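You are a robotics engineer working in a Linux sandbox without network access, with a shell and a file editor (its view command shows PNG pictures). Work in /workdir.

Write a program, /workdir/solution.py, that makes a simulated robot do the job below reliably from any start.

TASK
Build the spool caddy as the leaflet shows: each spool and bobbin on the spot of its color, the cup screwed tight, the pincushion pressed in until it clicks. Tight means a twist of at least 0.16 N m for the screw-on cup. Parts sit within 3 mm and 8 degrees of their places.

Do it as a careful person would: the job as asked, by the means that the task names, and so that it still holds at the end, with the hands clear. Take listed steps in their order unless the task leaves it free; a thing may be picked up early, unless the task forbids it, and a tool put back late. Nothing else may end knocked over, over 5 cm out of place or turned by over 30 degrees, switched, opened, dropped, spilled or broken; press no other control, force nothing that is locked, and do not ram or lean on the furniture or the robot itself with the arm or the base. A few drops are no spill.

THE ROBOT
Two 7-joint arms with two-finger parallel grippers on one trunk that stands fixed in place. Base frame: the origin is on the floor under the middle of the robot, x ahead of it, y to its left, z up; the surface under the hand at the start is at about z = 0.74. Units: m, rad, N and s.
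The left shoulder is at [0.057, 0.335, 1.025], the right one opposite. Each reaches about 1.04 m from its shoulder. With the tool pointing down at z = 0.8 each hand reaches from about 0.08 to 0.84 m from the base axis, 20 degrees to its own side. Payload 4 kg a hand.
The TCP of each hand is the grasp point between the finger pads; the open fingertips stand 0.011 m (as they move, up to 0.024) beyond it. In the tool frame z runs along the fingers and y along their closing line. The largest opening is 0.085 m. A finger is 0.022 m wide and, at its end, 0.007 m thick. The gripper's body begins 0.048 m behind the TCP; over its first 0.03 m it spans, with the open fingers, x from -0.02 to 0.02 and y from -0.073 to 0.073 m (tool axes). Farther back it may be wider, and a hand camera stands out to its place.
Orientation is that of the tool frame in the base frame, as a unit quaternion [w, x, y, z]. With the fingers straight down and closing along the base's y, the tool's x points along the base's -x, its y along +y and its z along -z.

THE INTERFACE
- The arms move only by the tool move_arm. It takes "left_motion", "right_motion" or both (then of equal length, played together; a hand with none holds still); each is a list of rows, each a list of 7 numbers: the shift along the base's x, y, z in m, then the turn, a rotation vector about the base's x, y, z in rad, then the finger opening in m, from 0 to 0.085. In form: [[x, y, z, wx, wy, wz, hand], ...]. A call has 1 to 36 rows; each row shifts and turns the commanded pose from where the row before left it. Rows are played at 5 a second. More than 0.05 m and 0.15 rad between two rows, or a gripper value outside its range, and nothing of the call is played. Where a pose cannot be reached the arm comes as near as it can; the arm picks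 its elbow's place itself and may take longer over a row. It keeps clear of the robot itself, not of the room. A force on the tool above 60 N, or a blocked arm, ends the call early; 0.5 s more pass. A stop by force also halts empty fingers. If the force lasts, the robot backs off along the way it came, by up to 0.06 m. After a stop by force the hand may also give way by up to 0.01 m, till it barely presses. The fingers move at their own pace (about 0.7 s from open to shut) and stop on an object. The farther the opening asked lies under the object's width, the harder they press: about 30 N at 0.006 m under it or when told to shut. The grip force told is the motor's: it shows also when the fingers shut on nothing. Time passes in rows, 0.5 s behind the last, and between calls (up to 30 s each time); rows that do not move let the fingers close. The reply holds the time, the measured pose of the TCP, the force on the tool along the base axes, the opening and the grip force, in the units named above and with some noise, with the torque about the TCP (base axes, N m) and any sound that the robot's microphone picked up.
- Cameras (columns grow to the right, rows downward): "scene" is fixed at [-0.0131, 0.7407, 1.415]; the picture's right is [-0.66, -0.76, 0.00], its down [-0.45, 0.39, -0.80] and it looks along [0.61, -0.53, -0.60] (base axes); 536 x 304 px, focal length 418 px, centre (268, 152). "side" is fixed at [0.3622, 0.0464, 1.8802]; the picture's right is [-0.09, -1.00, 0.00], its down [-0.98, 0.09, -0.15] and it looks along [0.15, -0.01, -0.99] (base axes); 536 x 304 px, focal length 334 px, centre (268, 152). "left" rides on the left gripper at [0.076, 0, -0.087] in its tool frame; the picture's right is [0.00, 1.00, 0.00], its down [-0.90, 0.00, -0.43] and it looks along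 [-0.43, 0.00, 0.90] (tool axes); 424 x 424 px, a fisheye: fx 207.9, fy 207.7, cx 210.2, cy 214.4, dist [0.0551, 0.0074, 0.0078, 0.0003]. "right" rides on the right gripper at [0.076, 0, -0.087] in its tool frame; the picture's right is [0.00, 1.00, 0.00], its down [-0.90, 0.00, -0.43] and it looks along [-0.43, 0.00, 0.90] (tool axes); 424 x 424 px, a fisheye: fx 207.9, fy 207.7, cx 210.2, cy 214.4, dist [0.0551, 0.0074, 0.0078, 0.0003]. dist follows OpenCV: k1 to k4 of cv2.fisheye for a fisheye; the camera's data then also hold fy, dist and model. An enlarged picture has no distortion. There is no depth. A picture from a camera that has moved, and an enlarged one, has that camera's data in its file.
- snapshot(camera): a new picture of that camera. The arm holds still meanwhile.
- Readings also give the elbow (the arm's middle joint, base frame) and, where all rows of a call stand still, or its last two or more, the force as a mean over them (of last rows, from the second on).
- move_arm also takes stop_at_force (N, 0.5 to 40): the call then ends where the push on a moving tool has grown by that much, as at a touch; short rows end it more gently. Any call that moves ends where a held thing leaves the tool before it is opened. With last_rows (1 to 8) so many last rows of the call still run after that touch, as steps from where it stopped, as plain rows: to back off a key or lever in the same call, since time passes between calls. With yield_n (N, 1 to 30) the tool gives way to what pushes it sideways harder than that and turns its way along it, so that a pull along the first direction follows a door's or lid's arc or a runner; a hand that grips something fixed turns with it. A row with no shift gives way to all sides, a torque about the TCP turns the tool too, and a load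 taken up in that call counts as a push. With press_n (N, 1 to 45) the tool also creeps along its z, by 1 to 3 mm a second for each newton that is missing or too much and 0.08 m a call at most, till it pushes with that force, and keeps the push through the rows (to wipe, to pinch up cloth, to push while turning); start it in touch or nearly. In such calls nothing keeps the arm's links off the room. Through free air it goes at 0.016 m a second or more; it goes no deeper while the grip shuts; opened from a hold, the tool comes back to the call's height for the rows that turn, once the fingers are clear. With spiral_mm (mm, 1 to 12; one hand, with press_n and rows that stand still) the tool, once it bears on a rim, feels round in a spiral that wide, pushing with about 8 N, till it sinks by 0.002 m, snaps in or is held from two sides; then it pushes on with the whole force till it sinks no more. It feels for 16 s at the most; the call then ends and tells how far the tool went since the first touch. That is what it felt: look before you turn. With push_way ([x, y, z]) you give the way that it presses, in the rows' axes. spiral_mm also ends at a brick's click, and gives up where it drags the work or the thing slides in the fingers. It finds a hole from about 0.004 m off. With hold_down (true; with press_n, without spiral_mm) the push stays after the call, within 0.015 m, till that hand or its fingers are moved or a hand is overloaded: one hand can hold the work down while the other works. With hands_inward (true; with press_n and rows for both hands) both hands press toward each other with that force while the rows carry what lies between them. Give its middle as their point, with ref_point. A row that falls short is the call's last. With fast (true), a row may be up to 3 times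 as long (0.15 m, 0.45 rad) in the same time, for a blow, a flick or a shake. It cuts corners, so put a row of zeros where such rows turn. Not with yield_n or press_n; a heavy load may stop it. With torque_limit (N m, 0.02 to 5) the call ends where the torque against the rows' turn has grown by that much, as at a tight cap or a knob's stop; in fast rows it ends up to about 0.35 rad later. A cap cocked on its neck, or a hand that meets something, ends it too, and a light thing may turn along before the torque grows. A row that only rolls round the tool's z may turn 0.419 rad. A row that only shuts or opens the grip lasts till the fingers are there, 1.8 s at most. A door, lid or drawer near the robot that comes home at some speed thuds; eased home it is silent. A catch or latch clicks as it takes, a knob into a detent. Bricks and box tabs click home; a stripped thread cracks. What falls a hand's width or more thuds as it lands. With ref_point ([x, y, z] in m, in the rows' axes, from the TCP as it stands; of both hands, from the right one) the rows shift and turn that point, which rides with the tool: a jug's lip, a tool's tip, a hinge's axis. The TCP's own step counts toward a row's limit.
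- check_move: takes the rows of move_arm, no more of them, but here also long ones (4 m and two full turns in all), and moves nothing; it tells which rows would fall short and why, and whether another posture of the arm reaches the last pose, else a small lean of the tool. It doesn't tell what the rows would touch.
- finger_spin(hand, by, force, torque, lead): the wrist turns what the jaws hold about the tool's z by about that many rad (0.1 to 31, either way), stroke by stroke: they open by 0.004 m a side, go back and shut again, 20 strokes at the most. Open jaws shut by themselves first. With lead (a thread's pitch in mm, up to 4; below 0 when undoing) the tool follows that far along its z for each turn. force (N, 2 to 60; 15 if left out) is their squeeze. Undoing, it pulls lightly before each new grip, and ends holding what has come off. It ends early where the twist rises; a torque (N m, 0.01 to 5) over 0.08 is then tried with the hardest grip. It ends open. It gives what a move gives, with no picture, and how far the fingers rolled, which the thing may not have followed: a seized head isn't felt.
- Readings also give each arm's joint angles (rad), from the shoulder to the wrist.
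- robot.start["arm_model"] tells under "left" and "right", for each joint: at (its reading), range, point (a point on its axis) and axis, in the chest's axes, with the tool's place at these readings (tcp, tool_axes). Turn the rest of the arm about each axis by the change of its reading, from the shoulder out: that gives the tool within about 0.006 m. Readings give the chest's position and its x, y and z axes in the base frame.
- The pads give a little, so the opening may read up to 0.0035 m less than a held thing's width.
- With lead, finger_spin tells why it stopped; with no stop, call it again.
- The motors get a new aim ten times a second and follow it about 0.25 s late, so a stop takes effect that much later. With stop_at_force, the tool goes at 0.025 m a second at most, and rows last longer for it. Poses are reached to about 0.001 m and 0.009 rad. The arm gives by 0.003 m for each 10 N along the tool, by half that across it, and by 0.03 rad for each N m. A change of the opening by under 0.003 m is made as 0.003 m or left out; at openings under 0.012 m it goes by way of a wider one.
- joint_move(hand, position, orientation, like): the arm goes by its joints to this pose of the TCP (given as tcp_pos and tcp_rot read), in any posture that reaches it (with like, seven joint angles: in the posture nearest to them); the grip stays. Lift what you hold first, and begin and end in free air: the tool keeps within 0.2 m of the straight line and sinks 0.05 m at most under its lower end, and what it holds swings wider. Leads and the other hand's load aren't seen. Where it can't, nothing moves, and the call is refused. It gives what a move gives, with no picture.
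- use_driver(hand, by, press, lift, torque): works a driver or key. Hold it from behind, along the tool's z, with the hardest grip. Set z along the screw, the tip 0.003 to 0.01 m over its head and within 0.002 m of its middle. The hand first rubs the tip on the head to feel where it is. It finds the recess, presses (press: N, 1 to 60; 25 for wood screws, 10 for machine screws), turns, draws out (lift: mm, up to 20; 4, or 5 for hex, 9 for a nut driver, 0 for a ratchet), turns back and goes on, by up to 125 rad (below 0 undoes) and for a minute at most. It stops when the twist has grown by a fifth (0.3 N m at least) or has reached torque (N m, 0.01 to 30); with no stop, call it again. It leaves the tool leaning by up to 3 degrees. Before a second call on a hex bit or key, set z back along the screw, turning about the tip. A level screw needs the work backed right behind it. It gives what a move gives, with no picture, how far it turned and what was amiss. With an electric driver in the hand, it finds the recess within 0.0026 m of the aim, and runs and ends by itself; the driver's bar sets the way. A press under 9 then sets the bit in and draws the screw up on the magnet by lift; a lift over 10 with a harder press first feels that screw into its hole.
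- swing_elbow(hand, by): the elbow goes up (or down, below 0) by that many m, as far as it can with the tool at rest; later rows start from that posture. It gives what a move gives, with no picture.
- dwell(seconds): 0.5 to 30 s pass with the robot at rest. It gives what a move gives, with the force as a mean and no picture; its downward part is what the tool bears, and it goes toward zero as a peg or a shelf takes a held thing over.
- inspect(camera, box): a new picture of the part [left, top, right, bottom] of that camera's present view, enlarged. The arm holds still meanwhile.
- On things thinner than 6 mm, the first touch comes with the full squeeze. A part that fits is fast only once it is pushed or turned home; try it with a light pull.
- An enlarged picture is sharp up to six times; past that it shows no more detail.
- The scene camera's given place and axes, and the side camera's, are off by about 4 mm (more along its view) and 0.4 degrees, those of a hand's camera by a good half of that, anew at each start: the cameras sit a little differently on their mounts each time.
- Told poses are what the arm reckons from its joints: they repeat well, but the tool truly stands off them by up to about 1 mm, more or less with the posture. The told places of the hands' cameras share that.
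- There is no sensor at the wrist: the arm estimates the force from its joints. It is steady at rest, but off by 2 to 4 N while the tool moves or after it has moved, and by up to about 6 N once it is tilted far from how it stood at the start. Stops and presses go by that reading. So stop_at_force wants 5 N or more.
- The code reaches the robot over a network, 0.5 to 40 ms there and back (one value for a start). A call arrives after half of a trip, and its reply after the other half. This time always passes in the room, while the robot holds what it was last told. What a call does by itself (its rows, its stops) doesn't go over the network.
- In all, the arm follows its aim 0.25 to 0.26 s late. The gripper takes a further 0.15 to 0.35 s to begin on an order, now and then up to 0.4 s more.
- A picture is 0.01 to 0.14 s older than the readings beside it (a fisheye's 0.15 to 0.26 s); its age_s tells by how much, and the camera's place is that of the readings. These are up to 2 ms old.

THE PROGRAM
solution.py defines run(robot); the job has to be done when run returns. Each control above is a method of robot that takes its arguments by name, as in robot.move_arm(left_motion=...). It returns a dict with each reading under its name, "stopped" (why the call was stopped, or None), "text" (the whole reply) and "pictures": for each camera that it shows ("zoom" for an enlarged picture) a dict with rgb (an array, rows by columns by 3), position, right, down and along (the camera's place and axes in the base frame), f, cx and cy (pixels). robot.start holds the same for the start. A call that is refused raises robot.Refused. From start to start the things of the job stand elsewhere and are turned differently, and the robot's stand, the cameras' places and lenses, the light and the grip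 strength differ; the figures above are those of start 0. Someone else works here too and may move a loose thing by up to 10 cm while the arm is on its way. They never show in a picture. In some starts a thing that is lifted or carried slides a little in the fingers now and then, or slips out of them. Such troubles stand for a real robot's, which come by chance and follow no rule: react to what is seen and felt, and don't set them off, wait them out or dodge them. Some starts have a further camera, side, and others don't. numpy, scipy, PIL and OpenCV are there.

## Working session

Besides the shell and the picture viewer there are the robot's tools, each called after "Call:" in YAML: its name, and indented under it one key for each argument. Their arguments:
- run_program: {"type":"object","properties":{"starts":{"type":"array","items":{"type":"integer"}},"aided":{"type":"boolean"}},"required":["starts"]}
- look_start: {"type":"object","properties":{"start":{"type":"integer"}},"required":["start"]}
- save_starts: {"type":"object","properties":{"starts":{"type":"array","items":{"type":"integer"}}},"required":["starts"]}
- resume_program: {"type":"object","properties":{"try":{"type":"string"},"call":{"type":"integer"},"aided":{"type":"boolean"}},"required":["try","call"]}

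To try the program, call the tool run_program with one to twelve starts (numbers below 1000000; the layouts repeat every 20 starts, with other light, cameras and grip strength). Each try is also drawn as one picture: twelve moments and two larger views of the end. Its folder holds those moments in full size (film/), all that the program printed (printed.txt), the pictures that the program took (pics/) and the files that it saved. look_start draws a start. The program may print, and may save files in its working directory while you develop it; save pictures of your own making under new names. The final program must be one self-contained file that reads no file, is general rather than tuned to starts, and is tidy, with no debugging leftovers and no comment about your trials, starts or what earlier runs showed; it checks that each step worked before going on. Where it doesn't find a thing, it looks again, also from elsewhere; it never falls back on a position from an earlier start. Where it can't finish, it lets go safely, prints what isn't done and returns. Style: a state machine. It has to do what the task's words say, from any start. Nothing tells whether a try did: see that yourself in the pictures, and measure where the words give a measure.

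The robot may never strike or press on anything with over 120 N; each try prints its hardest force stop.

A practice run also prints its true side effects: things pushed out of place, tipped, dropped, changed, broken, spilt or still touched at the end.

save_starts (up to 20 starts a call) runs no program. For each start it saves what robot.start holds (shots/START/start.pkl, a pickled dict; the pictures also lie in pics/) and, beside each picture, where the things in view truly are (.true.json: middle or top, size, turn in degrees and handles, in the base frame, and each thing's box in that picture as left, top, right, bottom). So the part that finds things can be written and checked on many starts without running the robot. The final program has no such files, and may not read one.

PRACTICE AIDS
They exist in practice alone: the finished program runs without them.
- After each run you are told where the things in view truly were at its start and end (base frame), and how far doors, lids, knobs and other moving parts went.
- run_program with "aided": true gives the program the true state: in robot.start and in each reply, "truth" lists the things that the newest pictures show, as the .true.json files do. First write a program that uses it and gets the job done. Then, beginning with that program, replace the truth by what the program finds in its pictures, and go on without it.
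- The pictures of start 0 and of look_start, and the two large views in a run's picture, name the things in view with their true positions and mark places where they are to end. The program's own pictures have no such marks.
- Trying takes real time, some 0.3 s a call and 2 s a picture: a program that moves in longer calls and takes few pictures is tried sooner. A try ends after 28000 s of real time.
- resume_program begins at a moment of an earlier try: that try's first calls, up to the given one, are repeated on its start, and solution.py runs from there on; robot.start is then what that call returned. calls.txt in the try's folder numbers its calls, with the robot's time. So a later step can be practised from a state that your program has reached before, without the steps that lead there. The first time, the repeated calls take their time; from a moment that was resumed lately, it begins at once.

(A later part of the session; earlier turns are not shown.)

```bash
cd /workdir; cat src/d_a_shape.py src/d_hand.py src/e_plan.py
```

```text
def hand_balls(opening):
    """The hand as balls (x, y, z, radius) in the tool frame."""
    half, tip = opening / 2 / MM, fingertip(opening) / MM
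    finger = [(x, half + 3.2, tip - 4.5, 4.5) for x in (-7, 0, 7)]
    finger += [(x, half + 6.5, tip - back, 7) for x in (-5, 5) for back in (16, 28)]
    for share in (0, 0.5, 1):
        finger.append((0, (1 - share) * (half + 14) + share * 60, (1 - share) * (tip - 46) - share * 75, 14))
        finger += [(x, (1 - share) * (half + 7) + share * 14, (1 - share) * (tip - 46) - share * 62, 7)
                   for x in (-13, 13)]
    body = [(0, 0, -78, 30), (0, 0, -135, 44), (0, 0, -215, 50), (0, 0, -300, 56), (-42, 0, -98, 21),
            (80, 0, -97, 22), (55, -24, -149, 27), (55, 24, -149, 27)]
    return np.array(finger + [(x, -y, z, r) for x, y, z, r in finger] + body) * MM


class Hand:
    """One arm with its gripper and its camera."""

    UPPER_ARM, FOREARM, SPAN, WRIST_TO_TCP = 0.4208, 0.3143, 0.718, 0.3095
    CAMERA_AT = np.array([0.076, 0.0, -0.087])

    def __init__(self, robot, name, readings):
        self.robot, self.name, self.readings = robot, name, readings
        self.side = 1 if name == "left" else -1
        self.shoulder = np.array([0.06, 0.33 * self.side, readings["chest position"][2]])
        self.opening = 0.085
        self.load = None    # the held part in the tool frame
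        self.mount = np.zeros(6)
        self.strained = False   # it is wound up at the shoulder, or did not get where it was sent
        self.lens = robot.start["pictures"][name]
        self.lens_axes = self.tool_axes().T @ camera_axes(self.lens)
        self.pose, self.axes = self.measured(), self.tool_axes()

    def read(self, what):
        return np.array(self.readings[f"{self.name}_{what}"], float)

    def tool_axes(self):
        w, x, y, z = self.read("tcp_rot")
        return Rotation.from_quat([x, y, z, w]).as_matrix()

    def measured(self):
        """The pose as read, with the heading counted along the wrist's range of turning."""
        at, axes = self.read("tcp_pos"), self.tool_axes()
        forearm = at - self.WRIST_TO_TCP * axes[:, 2] - self.read("elbow")
        rough = heading_of(forearm) - self.side * self.read("joint angles")[6]
        heading = rough + wrap(math.atan2(axes[0, 1], -axes[1, 1]) - rough)
        return np.array([*at, heading, math.atan2(axes[2, 0], -axes[2, 2])])

    def bearing(self, place):
        return heading_of(place - self.shoulder)

    def elbow_and_wrist(self, poses):
        """Both from the shoulder, with the elbow as high as it goes."""
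        wrist = poses[..., :3] - self.WRIST_TO_TCP * frames(poses)[..., 2] - self.shoulder
        span, way = np.linalg.norm(wrist, axis=-1, keepdims=True), unit(wrist)
        along = (self.UPPER_ARM ** 2 - self.FOREARM ** 2 + span ** 2) / (2 * span)
        rise = np.sqrt(np.maximum(self.UPPER_ARM ** 2 - along ** 2, 0))
        return way * along + unit(UP - way * way[..., 2:]) * rise, wrist

    def ease(self, poses):
        """Room left to the nearest joint limit or singular posture: below 0 a pose is not used."""
        axes = frames(poses)
        elbow, wrist = self.elbow_and_wrist(poses)
        span, forearm = np.linalg.norm(wrist, axis=-1), unit(wrist - elbow)
        hinge = unit(np.cross(axes[..., 2], forearm))
        bend = np.arccos(np.clip(dot(forearm, axes[..., 2]), -1, 1))
        twist = np.arccos(np.clip(dot(hinge, unit(np.cross(wrist, UP))), -1, 1))
        roll = np.arccos(np.clip(dot(hinge, axes[..., 1]), -1, 1))
        forward, outward = (wrist + self.shoulder)[..., 0], self.side * (wrist + self.shoulder)[..., 1]
        across = np.minimum(self.side * poses[..., 1], outward) + 0.3
        past_trunk = np.maximum(forward - 0.22, outward - 0.3)
        return np.min([10 * (self.SPAN - span), 10 * (span - 0.28), 10 * across, 10 * past_trunk,
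                       bend - 0.35, 1.9 - bend, 1.7 - twist, 2.6 - roll], axis=0)

    def within_reach(self, poses):
        """The poses, drawn in towards the shoulder as far as they have to be."""
        wrist = self.elbow_and_wrist(poses)[1]
        out = np.linalg.norm(wrist[..., :2], axis=-1, keepdims=True)
        excess = np.maximum(out - np.sqrt(self.SPAN ** 2 - wrist[..., 2:] ** 2), 0)
        return poses - excess / out * np.concatenate([wrist[..., :2], 0 * wrist], -1)

    def balls(self):
        balls = hand_balls(max(self.opening, float(self.read("opening"))))
        return balls if self.load is None else np.vstack([balls, load_balls(self.load)])

    def grips(self, part):
        return 0.6 * part.width < self.read("opening") < part.width + 4 * MM and self.read("grip_force") > 8

    def holding(self):
        """The held part as it stands now."""
        return self.load.moved(self.read("tcp_pos"), self.tool_axes(), np.zeros(3))

    def call(self, control, **arguments):
        reply = getattr(self.robot, control)(**arguments)
        self.readings.update(reply, heard=self.readings["heard"] + (reply.get("heard") or ""))
        return reply

    def follow_readings(self):
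        self.pose, self.axes = self.measured(), self.tool_axes()

    def move(self, *waypoints, opening=None, step=0.045, rest=1, **stops):
        """Goes through the waypoints in straight lines; returns why it was stopped, or None."""
        if opening is not None:
            self.opening = float(np.clip(opening, 0, 0.085))
        path = through([self.pose, *waypoints, *[waypoints[-1]] * rest], step, 0.14)
        path[:, :3] = path[0, :3] + (path[:, :3] - path[0, :3]).round(4)
        rows, axes = [], self.axes
        for shift, aim in zip(np.diff(path[:, :3], axis=0), frames(path[1:])):
            spin = Rotation.from_matrix(aim @ axes.T).as_rotvec()
            spin = spin.round(3) * (np.linalg.norm(spin) > 0.001)
            rows.append([*shift.round(4).tolist(), *spin.tolist(), self.opening])
            axes = turn(spin) @ axes
        for first in range(0, len(rows), 36):
            reply = self.call("move_arm", **{f"{self.name}_motion": rows[first:first + 36]}, **stops)
            if reply["stopped"] or "press_n" in stops:
                self.follow_readings()
                return reply["stopped"]
        self.pose, self.axes = path[-1], axes
        return None

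    def go(self, *waypoints, **options):
        """A move through free air, which has to arrive."""
        stopped = self.move(*waypoints, **options)
        if stopped:
            self.strained = "blocked" in stopped
            raise Trouble(f"the {self.name} arm {stopped.split(';')[0]}")
        self.strained = abs(self.read("joint angles")[0]) > 2.3
        off = self.measured() - self.pose
        if np.linalg.norm(off[:3]) > 1.3 * MM or np.linalg.norm(off[3:]) > 0.012:
            self.follow_readings()
        else:
            self.pose = self.pose + 0.3 * np.array([*off[:3], 0, 0])
        if np.linalg.norm(off[:3]) > 20 * MM or np.linalg.norm(off[3:]) > 0.1:
            self.strained = True
            raise Trouble(f"the {self.name} arm fell short of its pose")

    def raise_elbow(self):
        missing = self.shoulder[2] + self.elbow_and_wrist(self.pose)[0][2] - self.read("elbow")[2]
        if missing > 0.02:
            self.call("swing_elbow", hand=self.name, by=float(missing))

    def posture(self):
        return {key: self.read(name).tolist()
                for key, name in (("position", "tcp_pos"), ("orientation", "tcp_rot"), ("like", "joint angles"))}

    def unwind(self, posture):
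        """Goes by its joints from high over the table to a posture that it has had before."""
        self.strained = False
        self.move(at_height(self.pose, max(self.pose[2], posture["position"][2])))
        self.call("joint_move", hand=self.name, **posture)
        self.follow_readings()

    def look(self):
        return View(self.robot.snapshot(camera=self.name)["pictures"][self.name], self.mount)

    def expected_view(self):
        """The camera as it stands now, without taking a picture."""
        axes = self.tool_axes()
        right, down, along = (axes @ self.lens_axes).T
        position = self.read("tcp_pos") + axes @ self.CAMERA_AT
        return View({**self.lens, "position": position, "right": right, "down": down, "along": along},
                    self.mount)

    def zoom(self, points):
        """An enlarged picture that holds these points."""
        pixels = self.expected_view().project(points)
        size = self.lens["rgb"].shape[0]
        half = int(np.clip(np.ptp(pixels, axis=0).max() / 2 + 8, size / 12, size / 2))
        u, v = np.clip((pixels.min(0) + pixels.max(0)) / 2, half, size - half).astype(int).tolist()
        reply = self.robot.inspect(camera=self.name, box=[u - half, v - half, u + half, v + half])
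        return View(reply["pictures"]["zoom"], self.mount)


# ---------------------------------------------------------------- keeping clear and choosing grips

TILTS = (0.0, 0.12, 0.25, 0.4, 0.55, 0.7, 0.85, -0.2, -0.4)
STEEP_TILTS = np.arange(-0.6, 1.25, 0.1)
HEADINGS = np.linspace(-2.55, 2.55, 35)
TRAVEL_GAP, WORK_GAP, LIFT, MAY_BE_MOVED = 20 * MM, 1.5 * MM, 70 * MM, 0.1
DETOUR = 6              # the cost of putting a part down and taking it again
HANDY = (0.55, 0)       # the place on the table that both hands reach best
NOTHING = np.array([9, 9, 0, 0])


def posts(thing):
    """The thing as upright posts (x, y, radius, top) that stand on the table."""
    kind = thing.kind
    if kind is LEAFLET:
        spread = grid(np.linspace(0.1, 1, 7), np.linspace(-0.198, 0.198, 17))
        own = np.column_stack([spread[:, :1] * LEAFLET_SLOPE + spread[:, 1:] * [0, 1, 0] + 0.025 * UP,
                               np.full(len(spread), 0.02)])
    elif kind is RACK:
        own = np.array([(x, 0, RACK.height * MM, 0.028) for x in np.linspace(-0.07, 0.07, 7)])
    elif kind is BASE:
        own = np.array([(0, 0, k.height * MM, k.radius * MM) for k in (BASE, ROD)])
    elif kind is DECK:
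        own = np.array([(0, 0, DECK_PLATE, DECK.radius * MM), (0, 0, DECK.height * MM, DECK.grip_width / 2 * MM)]
                       + [(*(middle + BOBBIN.entry * MM * UP), 2.5 * MM) for middle, _ in spots(DECK)])
    else:
        aslant = math.sin(thing.lean)
        inset, count = aslant * kind.radius / 2, 2 + int(aslant * kind.height / kind.radius)
        own = np.array([(0, 0, height, kind.radius) for height in np.linspace(inset, kind.height - inset, count)]) * MM
    at = thing.point(own[:, :3])
    return np.column_stack([at[:, :2], own[:, 3], at[:, 2] + own[:, 3] * math.hypot(*thing.axis[:2])])


def load_balls(thing):
    """A held thing as balls, from its place in the tool frame."""
    kind = thing.kind
    size = min(kind.radius, kind.height / 2) * MM
    rims = [ring(kind.radius * MM - size, height, 1 if size == kind.radius * MM else 10)
            for height in np.linspace(size / 2, kind.height * MM - size, 3)]
    centres = thing.point(np.concatenate(rims))
    return np.column_stack([centres, np.full(len(centres), size)])


def ball_gaps(poses, balls, obstacles):
    """Level and upright distances from each ball's centre to each obstacle, for each pose."""
    centres = poses[..., None, :3] + balls[:, :3] @ frames(poses).swapaxes(-1, -2)
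    apart = np.linalg.norm(centres[..., None, :2] - obstacles[:, :2], axis=-1) - obstacles[:, 2]
    return np.maximum(apart, 0), centres[..., None, 2] - obstacles[:, 3]


def clearance(poses, balls, obstacles):
    apart, above = ball_gaps(poses, balls, obstacles)
    return (np.hypot(apart, np.maximum(above, 0)) - balls[:, 3:]).min((-1, -2))


def clear_height(poses, balls, obstacles, gap=TRAVEL_GAP):
    """The lowest height of the TCP at which each pose keeps this gap to everything."""
    apart, above = ball_gaps(poses, balls, np.vstack([obstacles, [0, 0, 9, TABLE]]))
    room = (balls[:, 3:] + gap) ** 2 - apart ** 2
    return poses[..., 2] + np.where(room > 0, np.sqrt(np.abs(room)) - above, -1).max((-1, -2))


def at_height(poses, height):
    raised = np.array(poses, float)
    raised[..., 2] = height
    return raised


def grip_spot(thing):
    """Where the lowest corners of the fingertips go for a grip."""
    kind = thing.kind
    if thing.upright:
        return thing.point(kind.tips_at * MM * UP)
    spot = thing.point(kind.tips_at * MM * UP) if kind is PIN and not thing.endwise else thing.middle
    return at_height(spot, max(spot[2] - 10 * MM, thing.bottom + 0.7 * MM))


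def grip_poses(thing, headings, tilt):
    """The hand on a part. A tilted hand takes it with the low corners of its pads."""
    poses = np.zeros(np.shape(headings) + (5,))
    poses[..., 3], poses[..., 4] = headings, tilt
    axes, corner = frames(poses), np.clip(16 * tilt, -7, 7) * MM
    poses[..., :3] = (grip_spot(thing) + (11 * MM - abs(corner)) * abs(math.sin(tilt)) * UP + corner * axes[..., 0]
                      - fingertip(thing.width) * axes[..., 2])
    return poses


def upright_tilt(load):
    """The tilt of the hand at which its load is upright."""
    return math.atan2(load.axis[0], -load.axis[2])


def put_poses(load, foot, headings):
    """The poses in which the load stands upright on this place."""
    poses = np.zeros(np.shape(headings) + (5,))
    poses[..., 3], poses[..., 4] = headings, upright_tilt(load)
    poses[..., :3] = foot - frames(poses) @ load.foot
    return poses


def in_tool_frame(thing, position, axes):
    return thing.moved(-position, axes.T, position)


def open_to(part):
    """The opening with which the fingers go round a part."""
    return part.width + 10 * MM


def above(poses, balls, obstacles):
    """The poses, raised until the hand is free to travel."""
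    return at_height(poses, np.maximum(clear_height(poses, balls, obstacles), poses[..., 2] + LIFT))


def pose_costs(hand, poses, thing, obstacles, opening=None):
    """How awkward each pose on a part is, with the way down to it; infinite where it won't do."""
    costs = np.full(len(poses), np.inf)
    usable = hand.ease(poses) > 0
    poses, balls = poses[usable], hand_balls(open_to(thing) if opening is None else opening)
    if not len(poses):
        return costs
    near = np.vstack([obstacles[np.linalg.norm(obstacles[:, :2] - thing.foot[:2], axis=1) < 0.4], NOTHING])
    gap = clearance(poses, balls, np.vstack([near[near[:, 3] > thing.bottom + 2 * MM], NOTHING]))
    gap[clear_height(poses, balls, near, 0.5 * MM) > poses[:, 2]] = 0
    top = np.maximum(above(poses, balls, near)[:, 2], poses[:, 2] + thing.kind.entry * MM + TRAVEL_GAP)
    ease = np.minimum(hand.ease(poses), hand.ease(at_height(poses, top)))
    costs[usable] = np.where((ease > 0) & (gap > WORK_GAP),
                             ramp(ease, 0.7, 0) ** 2 + 3 * ramp(gap, 18 * MM, 0) ** 2 + 1.2 * np.abs(poses[:, 4])
                             + 0.03 * np.abs(poses[:, 3] - hand.bearing(thing.foot)), np.inf)
    return costs


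def crossing(hand, goal, obstacles):
    """The lowest way over everything to a pose; the hand straightens up for it where it has to."""
    start, balls = hand.pose, hand.balls()
    upright = np.array([1, 1, 1, 1, 0])
    for corners in ([start, goal], [start, start * upright, goal * upright, goal]):
        line = straight = through(corners, 0.015, 0.14)
        for _ in range(2):
            needed = clear_height(line, balls, obstacles)
            if (line[:, 2] < needed).any():
                line = at_height(straight, np.maximum(straight[:, 2], needed.max()))
            line = hand.within_reach(line)
        if hand.ease(line).min() > -0.1:
            break
    return line


def viewpoint(hand, pose, thing, obstacles):
    """A place over the pose from which the camera sees the thing at a slant, past the fingers."""
    balls = hand.balls()
    poses = above(pose - np.arange(0, 0.15, 0.015)[:, None] * [*level(pose[3]), 0, 0], balls, obstacles)
    poses[:, 2] = np.maximum.accumulate(poses[:, 2])
    costs = np.linspace(0, 0.3, len(poses)) + 20 * np.maximum(-hand.ease(poses), 0)
    balls = balls[balls[:, 2] > -0.045]
    for i, axes in enumerate(frames(poses)):
        sights = (hull_points(thing) - poses[i, :3]) @ axes - hand.CAMERA_AT
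        to_balls = balls[:, :3] - hand.CAMERA_AT
        beside = np.linalg.norm(np.cross(unit(sights)[:, None], to_balls), axis=-1) - balls[:, 3]
        slant = np.linalg.norm((axes @ unit(sights.mean(0)))[:2])
        hidden = np.maximum(ramp(beside.min(1), 6 * MM, 0), ramp(unit(sights) @ hand.lens_axes[:, 2], 0.72, 0.6))
        costs[i] += 3 * hidden.mean() + ramp(slant, 0.28, 0.1)
    return poses[np.argmin(costs)]


def plan_look(hand, place, distance, side, obstacles):
    """The cost and the pose of a look at a place, from about this far off and with about this heading."""
    poses = grid([0], [0], [0], hand.bearing(place) + HEADINGS[::2], np.arange(-0.2, 0.9, 0.2))
    poses[:, :3] = place - frames(poses) @ [0.02, 0, distance]
    rise = np.maximum(clear_height(poses, hand.balls(), obstacles) - poses[:, 2], 0)
    poses[:, 2] += rise
    slants = np.linalg.norm(unit(poses[:, :3] + frames(poses) @ hand.CAMERA_AT - place)[:, :2], axis=1)
    costs = (np.abs(poses[:, 3] - hand.bearing(place) - side) / 2 + np.abs(poses[:, 4]) + 10 * rise
             + 30 * np.maximum(0.2 - hand.ease(poses), 0) + 1.5 * ramp(slants, 0.3, 0.1) * (distance < 0.15))
    return costs.min(), hand.within_reach(poses[np.argmin(costs)])


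@dataclass
class Plan:
    cost: float
    hand: Hand
    stance: Thing       # the part, with that end as its foot which is to go down
    pick: np.ndarray
    goal: Thing
    push: np.ndarray = None     # the way that the shut fingers go from there, if the part is only nudged


def ways_to_grip(hand, thing):
    """Runs of poses that all hold the thing alike, each with the thing as it is taken."""
    bearing, thing = hand.bearing(thing.foot), replace(thing, endwise=False)
    if thing.plumb:
        return [(thing, grip_poses(thing, bearing + HEADINGS, tilt))
                for tilt in (TILTS if thing.upright else STEEP_TILTS)]
    takes = [(thing, thing.axis)]
    if thing.kind in TWO_ENDED:
        takes.append((replace(thing, foot=thing.point(thing.kind.height * MM * UP), axis=-thing.axis), thing.axis))
    if thing.kind in (PIN, SPOOL, BOBBIN):
        takes.append((replace(thing, endwise=True), np.cross(thing.axis, UP)))
    return [(taken, grip_poses(taken, [bearing + wrap(heading_of(side * way) - bearing)], tilt))
            for taken, way in takes for side in (1, -1) for tilt in STEEP_TILTS]


def plan_transfer(hands, thing, goals, obstacles):
    """The least awkward grip that takes the thing to one of the goals, or else to a free place; or None."""
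    options = []
    for hand in hands:
        for stance, picks in ways_to_grip(hand, thing):
            costs = pose_costs(hand, picks, stance, obstacles)
            if not np.isfinite(costs).any():
                continue
            load = in_tool_frame(stance, picks[0, :3], frames(picks[0]))
            tilt = upright_tilt(load)
            left_over = 2 if stance.endwise else abs(tilt - np.clip(tilt, -0.45, 1.1)) * (thing.kind is not PIN)
            options.append(Plan(costs.min() + DETOUR + 5 * left_over, hand, stance, picks[np.argmin(costs)], goals[0]))
            for goal in [] if stance.endwise else goals:
                puts = put_poses(load, goal.foot, hand.bearing(goal.foot) + HEADINGS)
                total = (costs[:, None] + pose_costs(hand, puts, goal, obstacles)
                         + turning_costs(thing, goal, puts[:, 3] - picks[:, 3:4])).min(1)
                options.append(Plan(total.min(), hand, stance, picks[np.argmin(total)], goal))
    return min(options, key=lambda plan: plan.cost, default=None)


def room_round(thing, obstacles):
    own, others = posts(thing), obstacles[obstacles[:, 3] > thing.bottom + 2 * MM]
    return (np.linalg.norm(own[:, None, :2] - others[:, :2], axis=-1) - own[:, 2:3] - others[:, 2]).min(initial=1)


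def pushing_poses(hand, thing, way):
    """Poses that have the shut fingertips just behind the thing, and just over what it lies on."""
    bearing, aside = hand.bearing(thing.foot), np.cross(way, UP)
    headings = bearing + wrap(heading_of(way) + np.arange(4) * np.pi / 2 - bearing)
    poses = np.vstack([grid([x], [y], [0], headings, np.arange(-0.25, 1, 0.25))
                       for x, y, _ in thing.middle + np.outer([0, -6 * MM, 6 * MM], aside)])
    poses[:, :3] -= fingertip(0) * frames(poses)[..., 2]
    poses[:, 2] = clear_height(poses, hand_balls(0), [[0, 0, 9, thing.bottom]], MM)
    for _ in range(30):
        poses[clearance(poses, hand_balls(0), posts(thing)) < 2 * MM, :3] -= 3 * MM * way
    return poses


def plan_nudge(hands, thing, goals, obstacles):
    """The push with shut fingertips after which the thing is best gripped, or else nearer to the robot; or None."""
    options, least_room = [], min(room_round(thing, obstacles), 0) - 3 * MM
    for angle in np.arange(16) * np.pi / 8:
        way, costs = level(heading_of(thing.axis) + angle), dict.fromkeys(hands, 0)
        starts = {hand: pushing_poses(hand, thing, way) for hand in hands}
        for length in np.arange(9) / 100:
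            pushed = replace(thing, foot=thing.foot + length * way)
            for hand in hands:
                poses = starts[hand] + [*(length * way), 0, 0]
                costs[hand] = np.maximum(costs[hand], pose_costs(hand, poses, thing, obstacles, opening=0))
            hand = min(hands, key=lambda hand: costs[hand].min())
            if room_round(pushed, obstacles) < least_room or not np.isfinite(costs[hand].min()):
                break
            if length in (0.02, 0.04, 0.08):
                sequel = plan_transfer(hands, pushed, goals[:1], obstacles)
                cost = sequel.cost if sequel else 30 + 300 * np.linalg.norm(pushed.foot[:2] - HANDY)
                cost += costs[hand].min() + 3 * abs(math.sin(2 * angle)) * (not thing.plumb)
                options.append(Plan(cost, hand, thing, starts[hand][np.argmin(costs[hand])], goals[0],
                                    (length + 4 * MM) * way))
    return min(options, key=lambda plan: plan.cost, default=None)


def turning_costs(thing, goal, turns):
    return 0.03 * np.abs(turns) + 0.8 * np.abs(wrap(thing.yaw + turns - goal.yaw)) * (thing.kind is DECK)


def plan_put(hand, goal, obstacles):
    """The least awkward pose in which the held part stands on the goal's place, or None."""
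    puts = put_poses(hand.load, goal.foot, hand.bearing(goal.foot) + np.linspace(*HEADINGS[[0, -1]], 171))
    costs = pose_costs(hand, puts, goal, obstacles) + turning_costs(hand.holding(), goal, puts[:, 3] - hand.pose[3])
    return puts[np.argmin(costs)] if np.isfinite(costs.min()) and not hand.load.endwise else None


def plan_set_down(hand, places, obstacles):
    """A pose that has the held part on one of the places, as nearly upright as can be. A pin is laid flat."""
    load, options = hand.load, []
    wanted = upright_tilt(load)
    if load.endwise:
        wanted = 0.0
    elif load.kind is PIN:
        wanted -= math.copysign(np.pi / 2, wanted + 0.4)
    for place in places:
        for tilt in np.clip(wanted, *STEEP_TILTS[[0, -1]]) * np.array([1, 0.85, 0.7, 0.5, 0.2]):
            poses = grid([0], [0], [0], hand.bearing(place) + HEADINGS, [tilt])
            poses[:, :3] = place - frames(poses) @ load.middle
            sample = load.moved(poses[0, :3], frames(poses[0]), np.zeros(3))
            poses[:, 2] = np.maximum(poses[:, 2] + TABLE - sample.bottom,
                                     clear_height(poses, hand_balls(open_to(load)), [NOTHING], MM))
            costs = pose_costs(hand, poses, replace(load, foot=place, axis=UP), obstacles) + 5 * abs(tilt - wanted)
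            options.append((costs.min(), poses[np.argmin(costs)]))
    cost, pose = min(options, key=lambda option: option[0])
    if not np.isfinite(cost):
        raise Trouble("there is no room to put it down")
    return pose


def plan_strokes(hands, part, obstacles):
    """The hand and the longest run of its poses round a part on the rod, by rising heading."""
    runs = []
    for hand in hands:
        for tilt in TILTS:
            poses = grip_poses(part, hand.bearing(part.foot) + HEADINGS, tilt)
            costs = pose_costs(hand, poses, part, obstacles)
            edges = np.flatnonzero(np.diff(np.concatenate([[0], costs < 1.9 + 1.2 * abs(tilt), [0]])))
            runs += [(min(last - first, 24) - 8 * costs[first:last].min(), hand, poses[first:last])
                     for first, last in edges.reshape(-1, 2) if last - first > 3]
    if not runs:
        raise Trouble(f"there is no room to turn the {part}")
    return max(runs, key=lambda run: run[0])[1:]
```

```bash
cd /workdir; cat src/f_scene.py src/c_measure.py; cat dev/inject.py dev/rec.py dev/tail.py
```

```text
# ---------------------------------------------------------------- the map of the table

class Scene:
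    """Where everything stands, and where each part belongs."""

    def __init__(self):
        self.leaflet, self.base, self.rack = Thing(LEAFLET), Thing(BASE), Thing(RACK)
        self.column, self.deck = Thing(COLUMN, "walnut"), Thing(DECK)
        self.cup, self.cushion = Thing(CUP, "yellow"), Thing(CUSHION, "red")
        self.pins, self.spools, self.bobbins = ([Thing(kind, colour) for colour in COLOURS]
                                                for kind in (PIN, SPOOL, BOBBIN))
        self.steps = [self.pins, self.spools, [self.column], [self.deck], self.bobbins, [self.cup], [self.cushion]]
        self.parts = [part for step in self.steps for part in step]
        self.things = [self.leaflet, self.base, self.rack, *self.parts]
        self.racked = set(self.pins)

    def standing(self):
        return [thing for thing in self.things if thing.foot is not None]

    def on_table(self):
        """The things that stand on the table by themselves, as far as the map knows."""
        return [thing for thing in self.standing() if thing.upright and abs(thing.foot[2] - TABLE) < 3 * MM
                and not (thing.held or thing.lost)]

    def seat(self, part):
        """The part as it stands in the finished caddy."""
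        kind = part.kind
        if kind in (PIN, SPOOL, BOBBIN):
            carrier = self.deck if kind is BOBBIN else self.base
            foot = carrier.point(spots(carrier.kind)[COLOURS.index(part.colour)][0])
        else:
            stack = [BASE, COLUMN, DECK, CUP, CUSHION]
            foot = self.base.foot + sum(below.height for below in stack[:stack.index(kind)]) * MM * UP
        sunk = kind.entry * MM if kind in (PIN, CUSHION) else 0
        return replace(part, foot=foot - sunk * UP, axis=UP, yaw=self.base.yaw + DECK_TURN, sunk=sunk, endwise=False)

    def seats(self, part):
        """The seats that are open to a part: any free hole will do for a pin."""
        return [self.seat(twin) for twin in (self.pins if part.kind is PIN and not part.fitted else [part])
                if twin is part or not twin.fitted]

    def assign(self, part, seat):
        """Gives a pin this hole, in exchange with the pin that was meant for it."""
        for pin in self.pins:
            if part.kind is PIN and pin.colour == seat.colour:
                pin.colour, part.colour = part.colour, seat.colour

    def set_fitted(self, part, fitted):
        part.fitted = fitted
        self.base.spooled = tuple(spool.colour for spool in self.spools if spool.fitted)

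    def pin_for(self, spool):
        return next(pin for pin in self.pins if pin.colour == spool.colour)

    def landmark(self, part):
        """What the part is aimed at."""
        if part.kind is PIN:
            return Thing(HOLE, foot=self.seat(part).foot + PIN.entry * MM * UP)
        if part.kind is SPOOL:
            return self.seat(self.pin_for(part))
        return {BOBBIN: self.deck, CUSHION: self.cup}.get(part.kind) or Thing(ROD, foot=self.base.foot)

    def move_base(self, to):
        """Takes the base to a new place on the map, with all that is on it."""
        foot, spin = self.base.foot, turn(wrap(to.yaw - self.base.yaw) * UP)
        for thing in self.things:
            if thing.fitted or thing is self.base:
                thing.take_place_of(thing.moved((to.foot - foot) * [1, 1, 0], spin, foot))

    def shift_base(self, by):
        self.move_base(replace(self.base, foot=self.base.foot + by))

    def move_rack(self, to):
        """Takes the rack to a new place on the map, with its pins."""
        yaw = self.rack.yaw + wrap(2 * (to.yaw - self.rack.yaw)) / 2
        self.rack.take_place_of(replace(to, yaw=yaw))
        for pin in self.racked:
            pin.take_place_of(self.slot(pin))

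    def slot(self, pin):
        """The pin as it stands in the rack."""
        own = np.array([(self.pins.index(pin) - 2) * RACK_PITCH, 0, (RACK.height - PIN.entry) * MM])
        return replace(pin, foot=self.rack.point(own), axis=UP, sunk=PIN.entry * MM)

    def found(self, thing, at):
        """Enters a lost thing where it was found."""
        if thing is self.base:
            self.move_base(at)
        elif thing is self.rack:
            self.move_rack(at)
        else:
            thing.take_place_of(at)
        thing.lost = False
        for seat in self.seats(thing) if thing in self.parts else []:
            if thing.upright and np.linalg.norm(thing.foot - seat.foot) < (4 + thing.kind.proud) * MM:
                self.assign(thing, seat)
                self.set_fitted(thing, True)

    def homes(self, thing):
        """The seats and slots into which a lost part may have dropped."""
        if thing not in self.parts or thing.foot is None:
            return []
        homes = [replace(seat, foot=seat.foot + thing.kind.proud * MM * UP, yaw=thing.yaw) for seat in self.seats(thing)]
        if thing.kind is PIN and self.rack.foot is not None:
            homes.append(self.slot(thing))
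        return [home for home in homes if np.linalg.norm((home.foot - thing.foot)[:2]) < 25 * MM]

    def floor(self, places):
        """The height of what a thing would lie on at each place."""
        bearers = [thing for thing in (self.base, self.rack, self.deck) if not (thing.lost or thing.held)]
        plates = np.vstack([[0, 0, 9, TABLE], *map(posts, bearers + [self.column] * self.column.fitted)])
        plates = plates[plates[:, 2] > 15 * MM]
        return ((np.linalg.norm(places[:, None] - plates[:, :2], axis=-1) < plates[:, 2]) * plates[:, 3]).max(1)

    def cover_all_but(self, sought, picture):
        """Covers what the map accounts for, but leaves open the tops on which a part may lie."""
        for thing in self.standing():
            if thing.lost or thing.held or (sought in (self.base, self.deck) and (thing.fitted or thing is self.base)):
                continue
            if thing.kind not in (BASE, DECK, RACK) or sought.kind not in (PIN, SPOOL, BOBBIN):
                picture.cover(hull_points(thing))
            elif thing.kind is not RACK and sought.kind is not PIN:
                middle, radius = spots(thing.kind)[COLOURS.index(sought.colour)]
                picture.cover(thing.point(ring(radius + MM, 0, 12, middle)))

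    def obstacles(self, but=None, margin=0.0):
        """Posts for everything else; those of loose things are widened by the margin."""
        return np.vstack([NOTHING] + [posts(thing) + [0, 0, 0 if thing.fitted or thing is self.leaflet else margin, 0]
                                      for thing in self.standing() if thing is not but and not thing.held])

    def free_places(self):
        """A few clear patches of table that both hands reach."""
        places = grid(np.arange(0.42, 0.71, 0.035), np.arange(-0.28, 0.29, 0.035), [TABLE])
        obstacles = self.obstacles()
        room = (np.linalg.norm(places[:, None, :2] - obstacles[:, :2], axis=-1) - obstacles[:, 2]).min(1)
        merits = np.minimum(room, 0.1) - 0.1 * np.linalg.norm(places[:, :2] - HANDY, axis=1)
        chosen = []
        for i in np.argsort(-merits):
            if len(chosen) < 4 and all(np.linalg.norm(places[i] - place) > 0.06 for place in chosen):
                chosen.append(places[i])
        return chosen


# ---------------------------------------------------------------- measuring things by their edges

SEEN, WELL_SEEN = 0.3, 0.55     # shares of a thing's edges that are found


def contours(thing, eye):
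    """Points on the edges that this eye sees of the thing, and their directions, in its own frame."""
    kind = thing.kind
    eye = (eye - thing.foot) @ thing.frame()
    circles = [(height * MM * UP, radius * MM) for radius, height in kind.rims]
    points, ways = [], []
    for middle, radius in circles + (thing.discs() if kind in (BASE, DECK) else []):
        around = np.linspace(0, 2 * np.pi, int(np.clip(7 * radius / MM, 18, 40)), endpoint=False)
        points.append(middle + radius * level(around))
        ways.append(level(around + np.pi / 2))
    if not kind.profile:
        return np.concatenate(points), np.concatenate(ways)
    radii, heights = np.array(kind.profile).T * MM
    stations = np.arange(heights[0] + MM, heights[-1], max(np.ptp(heights) / 24, 1.5 * MM))[:, None]
    widths, wider = (np.interp(stations + rise, heights, radii) for rise in (0, 1e-5))
    slopes = (wider - widths) / 1e-5
    cosines = (widths + slopes * (eye[2] - stations)) / (math.hypot(*eye[:2]) + 1e-9)
    grazed = (np.abs(cosines[:, 0]) < 0.9) & (kind is not CUSHION)     # its lobes have no steady outline
    for side in (-1, 1):
        out = level(heading_of(eye) + side * np.arccos(cosines[grazed, 0]))
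        points.append(widths[grazed] * out + stations[grazed] * UP)
        ways.append(unit(slopes[grazed] * out + UP))
    points, ways = np.concatenate(points), np.concatenate(ways)
    sights = points[:, None] + unit(eye - points)[:, None] * np.arange(1, 100, 1.5)[:, None] * MM
    solid = np.interp(sights[..., 2], heights, radii, left=0, right=0) - 0.2 * MM
    seen = (np.hypot(sights[..., 0], sights[..., 1]) > solid).all(1) & (points[:, 2] >= thing.sunk)
    return points[seen], ways[seen]


def sample(image, pixels):
    pixels = pixels.astype(np.float32)
    return cv2.remap(image, pixels[..., 0], pixels[..., 1], cv2.INTER_LINEAR, borderMode=cv2.BORDER_REPLICATE)


def shades(view, blur):
    return cv2.GaussianBlur(np.sqrt(view.rgb / np.float32(view.rgb.mean())), (0, 0), blur)


def edge_tensor(view, blur):
    image = shades(view, blur)
    gx, gy = (cv2.Sobel(image, cv2.CV_32F, *order) * blur / 8 for order in ((1, 0), (0, 1)))
    return np.stack([dot(gx, gx), dot(gx, gy), dot(gy, gy)], -1)


def edge_support(tensor, pixels, normals):
    """For each set of pixels: how much edge runs through them across their normals."""
    tensor, (nx, ny) = sample(tensor, pixels), normals.T
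    across = dot(tensor, np.stack([nx * nx, 2 * nx * ny, ny * ny], -1))
    along = tensor[..., 0] + tensor[..., 2] - across
    return ((across - along) / (across + along + 0.03 ** 2)).mean(-1)


def nearest_edges(image, pixels, normals, reach):
    """How far along each normal the strongest edge lies, and how steep it is."""
    steps = np.arange(-reach - 1.5, reach + 1.6, 0.5)
    lines = pixels[:, None] + steps[:, None] * normals[:, None]
    aside = normals[:, None, ::-1] * [1, -1]
    shade = sum(sample(image, lines + k * aside) for k in (-2, 0, 2)) / 3
    slope = np.linalg.norm(shade[:, 4:] - shade[:, :-4], axis=-1) / 2
    before, here, after = slope[:, :-2], slope[:, 1:-1], slope[:, 2:]
    peaks = here * (here >= before) * (here > after) * (1 - 0.4 * np.abs(steps[3:-3]) / reach)
    best = np.arange(len(pixels)), peaks.argmax(1)
    bend = np.minimum(before[best] - 2 * here[best] + after[best], -1e-9)
    offsets = steps[3:-3][best[1]] + np.clip(0.25 * (before[best] - after[best]) / bend, -0.5, 0.5)
    return offsets, peaks[best]


@dataclass
class Measurement:
    thing: Thing
    quality: float      # share of the expected edges that are there, less a little for being far off
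    view: View
    points: np.ndarray  # the edges that were found: in the thing's frame, in the picture, and their normals
    pixels: np.ndarray
    normals: np.ndarray


def best_of(measurements):
    return max(measurements, key=lambda measurement: measurement.quality)


class Fit:
    """Lays a thing's edges on those of an enlarged picture.

    Each freedom is a shift and a turn about the pivot by which the thing is likely to be off.
    It is searched through to 2.5 times that size.
    """

    def __init__(self, view, thing, freedoms, pivot):
        self.view, self.thing, self.freedoms, self.pivot = view, thing, np.array(freedoms), pivot
        self.image, self.tensors = shades(view, 1.0), {}

    def moved(self, amounts):
        motion = amounts @ self.freedoms
        return self.thing.moved(motion[:3], turn(motion[3:]), self.pivot)

    def outline(self, amounts):
        """The edge points that are in the picture, their pixels, their normals and how the freedoms move them."""
        view, guess = self.view, self.moved(amounts)
        points, ways = contours(guess, view.place)
        pixels = view.project(guess.point(points))
        normals = unit(view.project(guess.point(points + 1e-4 * ways)) - pixels)[:, ::-1] * [1, -1]
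        slopes = np.array([view.project(self.moved(amounts + 0.1 * step).point(points)) - pixels
                           for step in np.eye(len(amounts))]) * 10
        inside = ((pixels > 3) & (pixels < view.rgb.shape[0] - 4)).all(1)
        if inside.sum() < 20:
            raise Trouble(f"the {self.thing} is out of the picture")
        return points[inside], pixels[inside], normals[inside], slopes[:, inside]

    def candidates(self, amounts, span, most, keep):
        """The best peaks of edge support in a grid of at most so many trials round these amounts."""
        _, pixels, normals, slopes = self.outline(amounts)
        sweeps, step = span * np.percentile(np.abs(dot(slopes, normals)), 80, axis=1), 2.0
        while np.prod(2 * np.round(sweeps / step) + 1) > most:
            step *= 1.1
        counts = np.round(sweeps / step)
        cells = grid(*[np.arange(-count, count + 1) for count in counts])
        trials, blur = cells * span / np.maximum(counts, 1), round(min(0.6 * step, 5), 1)
        if blur not in self.tensors:
            self.tensors[blur] = edge_tensor(self.view, blur)
        support = edge_support(self.tensors[blur], pixels + np.tensordot(trials, slopes, 1), normals)
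        support -= 0.004 * dot(trials, trials)
        for _ in range(keep):
            best = np.argmax(support)
            support[np.abs(cells - cells[best]).max(1) < 1.5] = -np.inf
            yield amounts + trials[best]

    def refined(self, amounts):
        """Least squares from these amounts on."""
        amounts = next(self.candidates(amounts, 0.3, 400, 1))
        for reach in (4, 3, 2):
            points, pixels, normals, slopes = self.outline(amounts)
            offsets, steepness = nearest_edges(self.image, pixels, normals, reach)
            pulls, change = dot(slopes, normals).T, np.zeros(len(amounts))
            for _ in range(6):
                misses = offsets - pulls @ change
                weights = ramp(steepness, 0.004, 0.02) / (1 + (misses / 0.7) ** 2) / 1.5 ** 2
                change = np.linalg.solve(pulls.T @ (weights[:, None] * pulls) + np.eye(len(amounts)),
                                         pulls.T @ (weights * offsets) - amounts)
            amounts = amounts + change
        good = (np.abs(misses) < 1.5) & (steepness > 0.008)
        return Measurement(self.moved(amounts), good.mean() - 0.008 * amounts @ amounts, self.view, points[good],
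                           (pixels + offsets[:, None] * normals)[good], normals[good])

    def best(self):
        unmoved = np.zeros(len(self.freedoms))
        starts = [unmoved, *self.candidates(unmoved, 2.5, 20000, 6)]
        return best_of(map(self.refined, starts))


def shift(way, size):
    return np.concatenate([size * MM * np.asarray(way, float), np.zeros(3)])


def spin(axis, size):
    return np.concatenate([np.zeros(3), size * np.asarray(axis, float)])


def measure_standing(view, thing, doubt, height_doubt, turn_doubt=0.04):
    """Measures a thing that stands or lies within about 2.5 times the doubts (mm, rad) of its place."""
    kind, pivot = thing.kind, thing.middle
    propped = kind is DECK and thing.lean > 0.05
    freedoms = [shift(X, doubt), shift(Y, doubt), shift(UP, 2 * doubt if propped else height_doubt)]
    if kind in (BASE, DECK):
        freedoms += [spin(thing.axis, 0.015 * doubt)] + [spin(X, 0.06), spin(Y, 0.06)] * propped
    elif thing.sunk and kind is PIN:
        pivot = thing.foot + thing.sunk / 2 * UP
        freedoms += [spin(X, 0.04), spin(Y, 0.04)]
    elif not thing.upright:
        freedoms.append(spin(UP, turn_doubt))
        if kind not in TWO_ENDED:
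            freedoms.append(spin(level(heading_of(thing.axis) + np.pi / 2), 0.06))
    return Fit(view, thing, freedoms, pivot).best()


def measure_held(view, thing, pads, closing):
    """Measures a thing between the pads: first as if it had slid a little, then as if it had slid far."""
    pivot = thing.foot + thing.axis * dot(pads - thing.foot, thing.axis)
    for scale in (1, 2.5):
        freedoms = [shift(thing.axis, 4 * scale), shift(np.cross(closing, thing.axis), scale), shift(closing, 0.7),
                    spin(UP if thing.kind is DECK else closing, 0.035 * scale)]
        found = Fit(view, thing, freedoms, pivot).best()
        if found.quality > WELL_SEEN:
            break
    return found


def camera_mount(measurements):
    """How a hand's camera sits, from measurements of the base with the hand turned differently.

    Returns the mount's shift and turn, and the base.
    """
    base = measurements[0].thing
    doubts = np.concatenate([[0.01, 0.01, 0.0003, 0.1], [0.003] * 3, [0.005] * 3,
                             np.tile([0.0003] * 3 + [0.0007] * 3, len(measurements))])

    def standing(x):
        return replace(base, foot=np.array([*base.foot[:2], TABLE]) + x[:3], yaw=base.yaw + x[3], axis=UP)

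    def misses(scaled):
        x = scaled * doubts
        return np.concatenate([scaled] + [
            dot(m.view.remount(x[4:10] + own).project(standing(x).point(m.points)) - m.pixels, m.normals) / 0.6
            for m, own in zip(measurements, x[10:].reshape(-1, 6))])

    x = least_squares(misses, np.zeros(len(doubts))).x * doubts
    return x[4:10], standing(x)


def inject(job,rec):
    """Practice only: lets go of carried parts now and then, to exercise the recovery."""
    rng=np.random.default_rng(int(rec.start['left_tcp_pos'][0]*1e4)); sc=job.scene; fate={}; real=rec.__getattr__('move_arm')
    def move_arm(**k):
        h=job.hand; key=h.name+'_motion'; part=job.part
        if h.load and part not in fate:
            p={PIN:0.5,SPOOL:0.5,BOBBIN:0.5}.get(part.kind,0.7)
            fate[part]=rng.choice(['grip','aim','insert'],p=[0.2,0.75,0.05]) if rng.uniform()<p else None
        if h.load and fate[part]==job.state:
            fate[part]=None; rows=k[key]; n=len(rows) if job.state=='grip' else rng.integers(1,len(rows)+1)
            rows=rows[:n]; w=part.width+0.008; m=min(n,3)
            rows=[r[:6]+[w if i>=n-m else r[6]] for i,r in enumerate(rows)]+[[0]*6+[w]]*(2 if n<34 else 0)
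            real(**{key:rows}); r=real(**{key:[[0]*7]}); say('   INJECTED',part,job.state)
            return dict(r,stopped='stopped: let go for practice')
        return real(**k)
    rec.move_arm=move_arm
    _finish=job.finish
    def finish():
        step=next((s for s in sc.steps if not job.done.issuperset(s)),[])
        left=[p for p in step if p not in job.done]
        if left and left[0].kind in (PIN,SPOOL,BOBBIN) and not sc.base.lost:
            for p in left:
                print('GAVE UP',p,None if p.foot is None else np.round(p.point(p.kind.middle*UP),3),np.round(p.axis,2),'lost' if p.lost else '',job.setbacks[p]); job.done.add(p); job.setbacks[p]=PATIENCE
                if p.kind is PIN: job.done.add(sc.spools[COLOURS.index(p.colour)])
            return State.CHOOSE
        return _finish()
    job.finish=finish
import pickle, time, traceback
LOG = open('log.txt', 'w')
def say(*a): LOG.write(" ".join(map(str,a))+"\n"); LOG.flush()
class Rec:
    def __init__(s, r):
        s._r = r; s.start = r.start; s.Refused = r.Refused; s.log = [('start', {}, r.start)]
    def __getattr__(s, name):
        f = getattr(s._r, name)
        def call(**k):
            r = f(**k); s.log.append((name, k, r))
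            if 'left_tcp_pos' in r:
                h = k.get('hand') or ('left' if 'left_motion' in k else 'right')
                ex = {a: b for a, b in k.items() if 'motion' not in a and a != 'hand'}
                say(f"  #{len(s.log)-1} {name} {h[0]} n={len(k.get(h+'_motion',[]))} {ex or ''} t={r['time']} p{r[h+'_tcp_pos']} F{r[h+'_contact_force']} Tz{r[h+'_wrist_torque'][2]} op{r[h+'_opening']} g{r[h+'_grip_force']} q{np.round(r[h+'_joint angles'],2).tolist()} {r['stopped'] or ''} {r.get('heard') or ''}")
            else: say(f"  #{len(s.log)-1} {name} {k}")
            return r
        return call
    def save(s):
        out=[]
        for n,k,r in s.log:
            r=dict(r); pics={}
            for c,p in r.get('pictures',{}).items():
                p=dict(p); p['png']=cv2.imencode('.png',p.pop('rgb'))[1]; pics[c]=p
            r['pictures']=pics; out.append((n,k,r))
        pickle.dump(out, open('log.pkl', 'wb'))
_run=run
def run(robot):
    rec=Rec(robot); job=Job(rec); MEAS=[]; g=globals(); _print=print; sc=job.scene
    d=lambda t:(t.kind.name,t.colour,t.foot.copy(),t.yaw,t.axis.copy(),t.sunk,t.spooled)
    def logged(name):
        f=g[name]
        def measure(view,thing,*a):
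            m=f(view,thing,*a); t=m.thing
            MEAS.append(dict(call=len(rec.log)-1,state=job.state,hand=job.hand.name,mount=job.hand.mount.copy(),guess=d(thing),found=d(t),quality=m.quality,fn=name,args=a))
            if job.state!='seek' or m.quality>0.5: say(f"    M {thing} q={m.quality:.2f} d={np.round((t.foot-thing.foot)*1000,1).tolist()} at={np.round(t.foot,4).tolist()} ax={np.round(t.axis,3).tolist()} dyaw={wrap(t.yaw-thing.yaw):.3f}")
            return m
        g[name]=measure
    logged('measure_standing'); logged('measure_held')
    _search=g['search']
    def search(thing,*a,**k):
        r=_search(thing,*a,**k)
        if job.state=='seek': say(f"    S {thing} {r[0]:.2f} {np.round(r[1],3).tolist()}")
        return r
    g['search']=search
    g['print']=lambda *a:(_print(*a),say('!!',*a)); MAPS=[]
    def traced(name,f):
        def call():
            job.state=name; h=job.hand
            say(f"== {name} {job.sought if name=='seek' else job.part} {h.name}"+(f" load z={h.holding().foot[2]:.4f} tilt={upright_tilt(h.load):.2f}" if h.load else ''))
            MAPS.append((len(rec.log)-1,name,[None if t.foot is None else d(t)+(t.fitted,t.held,t.lost) for t in sc.things]))
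            r=f()
            if name=='calibrate': say('   mounts',[np.round(x.mount*1000,1).tolist() for x in job.hands],sc.base.foot,sc.base.yaw)
            if name=='survey': say('   map',[(str(t),np.round(t.foot[:2],3).tolist()) for t in sc.on_table()])
            if name=='choose' and r is State.APPROACH: say('   plan',job.part,job.hand.name,np.round(job.plan.pick,3).tolist(),'lean %.2f'%job.part.lean,'endwise'*job.part.endwise,'' if job.plan.push is None else job.plan.push.round(3))
            if name=='seek' and not job.sought.lost: say('   FOUND',job.sought,np.round(job.sought.point(job.sought.kind.middle*UP),3).tolist(),np.round(job.sought.axis,2).tolist(),job.sought.fitted)
            return r
        return call
    for s in State:
        n=s.name.lower()
        if n!='done': setattr(job,n,traced(n,getattr(job,n)))
    _let_go=job.let_go
    def let_go():
        if job.state=='insert': say(f"    R {job.part} dz={np.round((job.hand.holding().foot-sc.seat(job.part).foot)*1000,1).tolist()}")
        _let_go()
    job.let_go=let_go
    if 'inject' in g: inject(job,rec)
    try: job.run()
    except Exception: say(traceback.format_exc()); raise
    finally:
        rec.save(); pickle.dump(MEAS,open('meas.pkl','wb')); pickle.dump(dict(maps=MAPS,tints={h.name:t for h,t in job.tints.items()},mounts={h.name:h.mount for h in job.hands}),open('maps.pkl','wb'))
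```

```bash
cd /workdir; ls; ls tries 2>/dev/null | tail -20; cat dev/around.sh; cat src/b_view.py
```

```text
build.sh
dev
pics
runs
shots
solution.py
src
src_016
src_019
src_020
start0
tmp
#!/bin/sh
# around.sh run pattern before after [nth]
n=$(grep -n "$2" /workdir/runs/$1/log.txt | sed -n "${5:-1}p" | cut -d: -f1); sed -n "$((n-$3)),$((n+$4))p" /workdir/runs/$1/log.txt | if [ -n "$MOVES" ]; then cat; else grep -v "move_arm"; fi | sed -E "s/ q\[[^]]*\]//; s/\{'camera': //; s/, 'box.*//; s/move_arm //; s/stopped in row ([0-9]+) \([a-z]+ hand\): /STOP\1 /; s/the force on the tool changed.*/force/; s/; the commanded pose is now.*//; s/stop_at_force/saf/" | cut -c1-170
def camera_axes(picture):
    u, _, vt = np.linalg.svd(np.column_stack([picture["right"], picture["down"], picture["along"]]))
    return u @ vt


class View:
    """A picture with its camera, corrected for how the camera sits on its mount."""

    def __init__(self, picture, mount):
        self.picture, self.rgb = picture, picture["rgb"]
        self.told_axes, self.told_place = camera_axes(picture), np.array(picture["position"], float)
        self.centre = np.array([picture["cx"], picture["cy"]]) - 0.5
        self.focal = np.array([picture["f"], picture.get("fy", picture["f"])])
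        self.fisheye = picture.get("model") == "fisheye"
        self.remount(mount)

    def remount(self, mount):
        self.place = self.told_place + self.told_axes @ mount[:3]
        self.axes = self.told_axes @ turn(mount[3:])
        return self

    def lens_radius(self, angle):
        return angle * np.polyval([*self.picture["dist"][::-1], 1], angle ** 2)

    def project(self, points):
        seen = (points - self.place) @ self.axes
        if not self.fisheye:
            return self.centre + self.focal * seen[..., :2] / seen[..., 2:]
        off = np.maximum(np.hypot(seen[..., :1], seen[..., 1:2]), 1e-9)
        radius = self.lens_radius(np.arctan2(off, seen[..., 2:]))
        return self.centre + self.focal * seen[..., :2] * radius / off

    def rays(self, pixels):
        flat = (pixels - self.centre) / self.focal
        radius = np.linalg.norm(flat, axis=-1, keepdims=True)
        angles = np.linspace(0, 1.5, 300)
        angle = np.interp(radius, self.lens_radius(angles), angles) if self.fisheye else np.arctan(radius)
        return np.concatenate([unit(flat) * np.sin(angle), np.cos(angle)], -1) @ self.axes.T

    def on_level(self, pixels, height):
        """Where the rays of these pixels meet a level plane."""
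        rays = self.rays(pixels)
        return self.place + rays * (height - self.place[2]) / np.minimum(rays[..., 2:], -1e-3)
```

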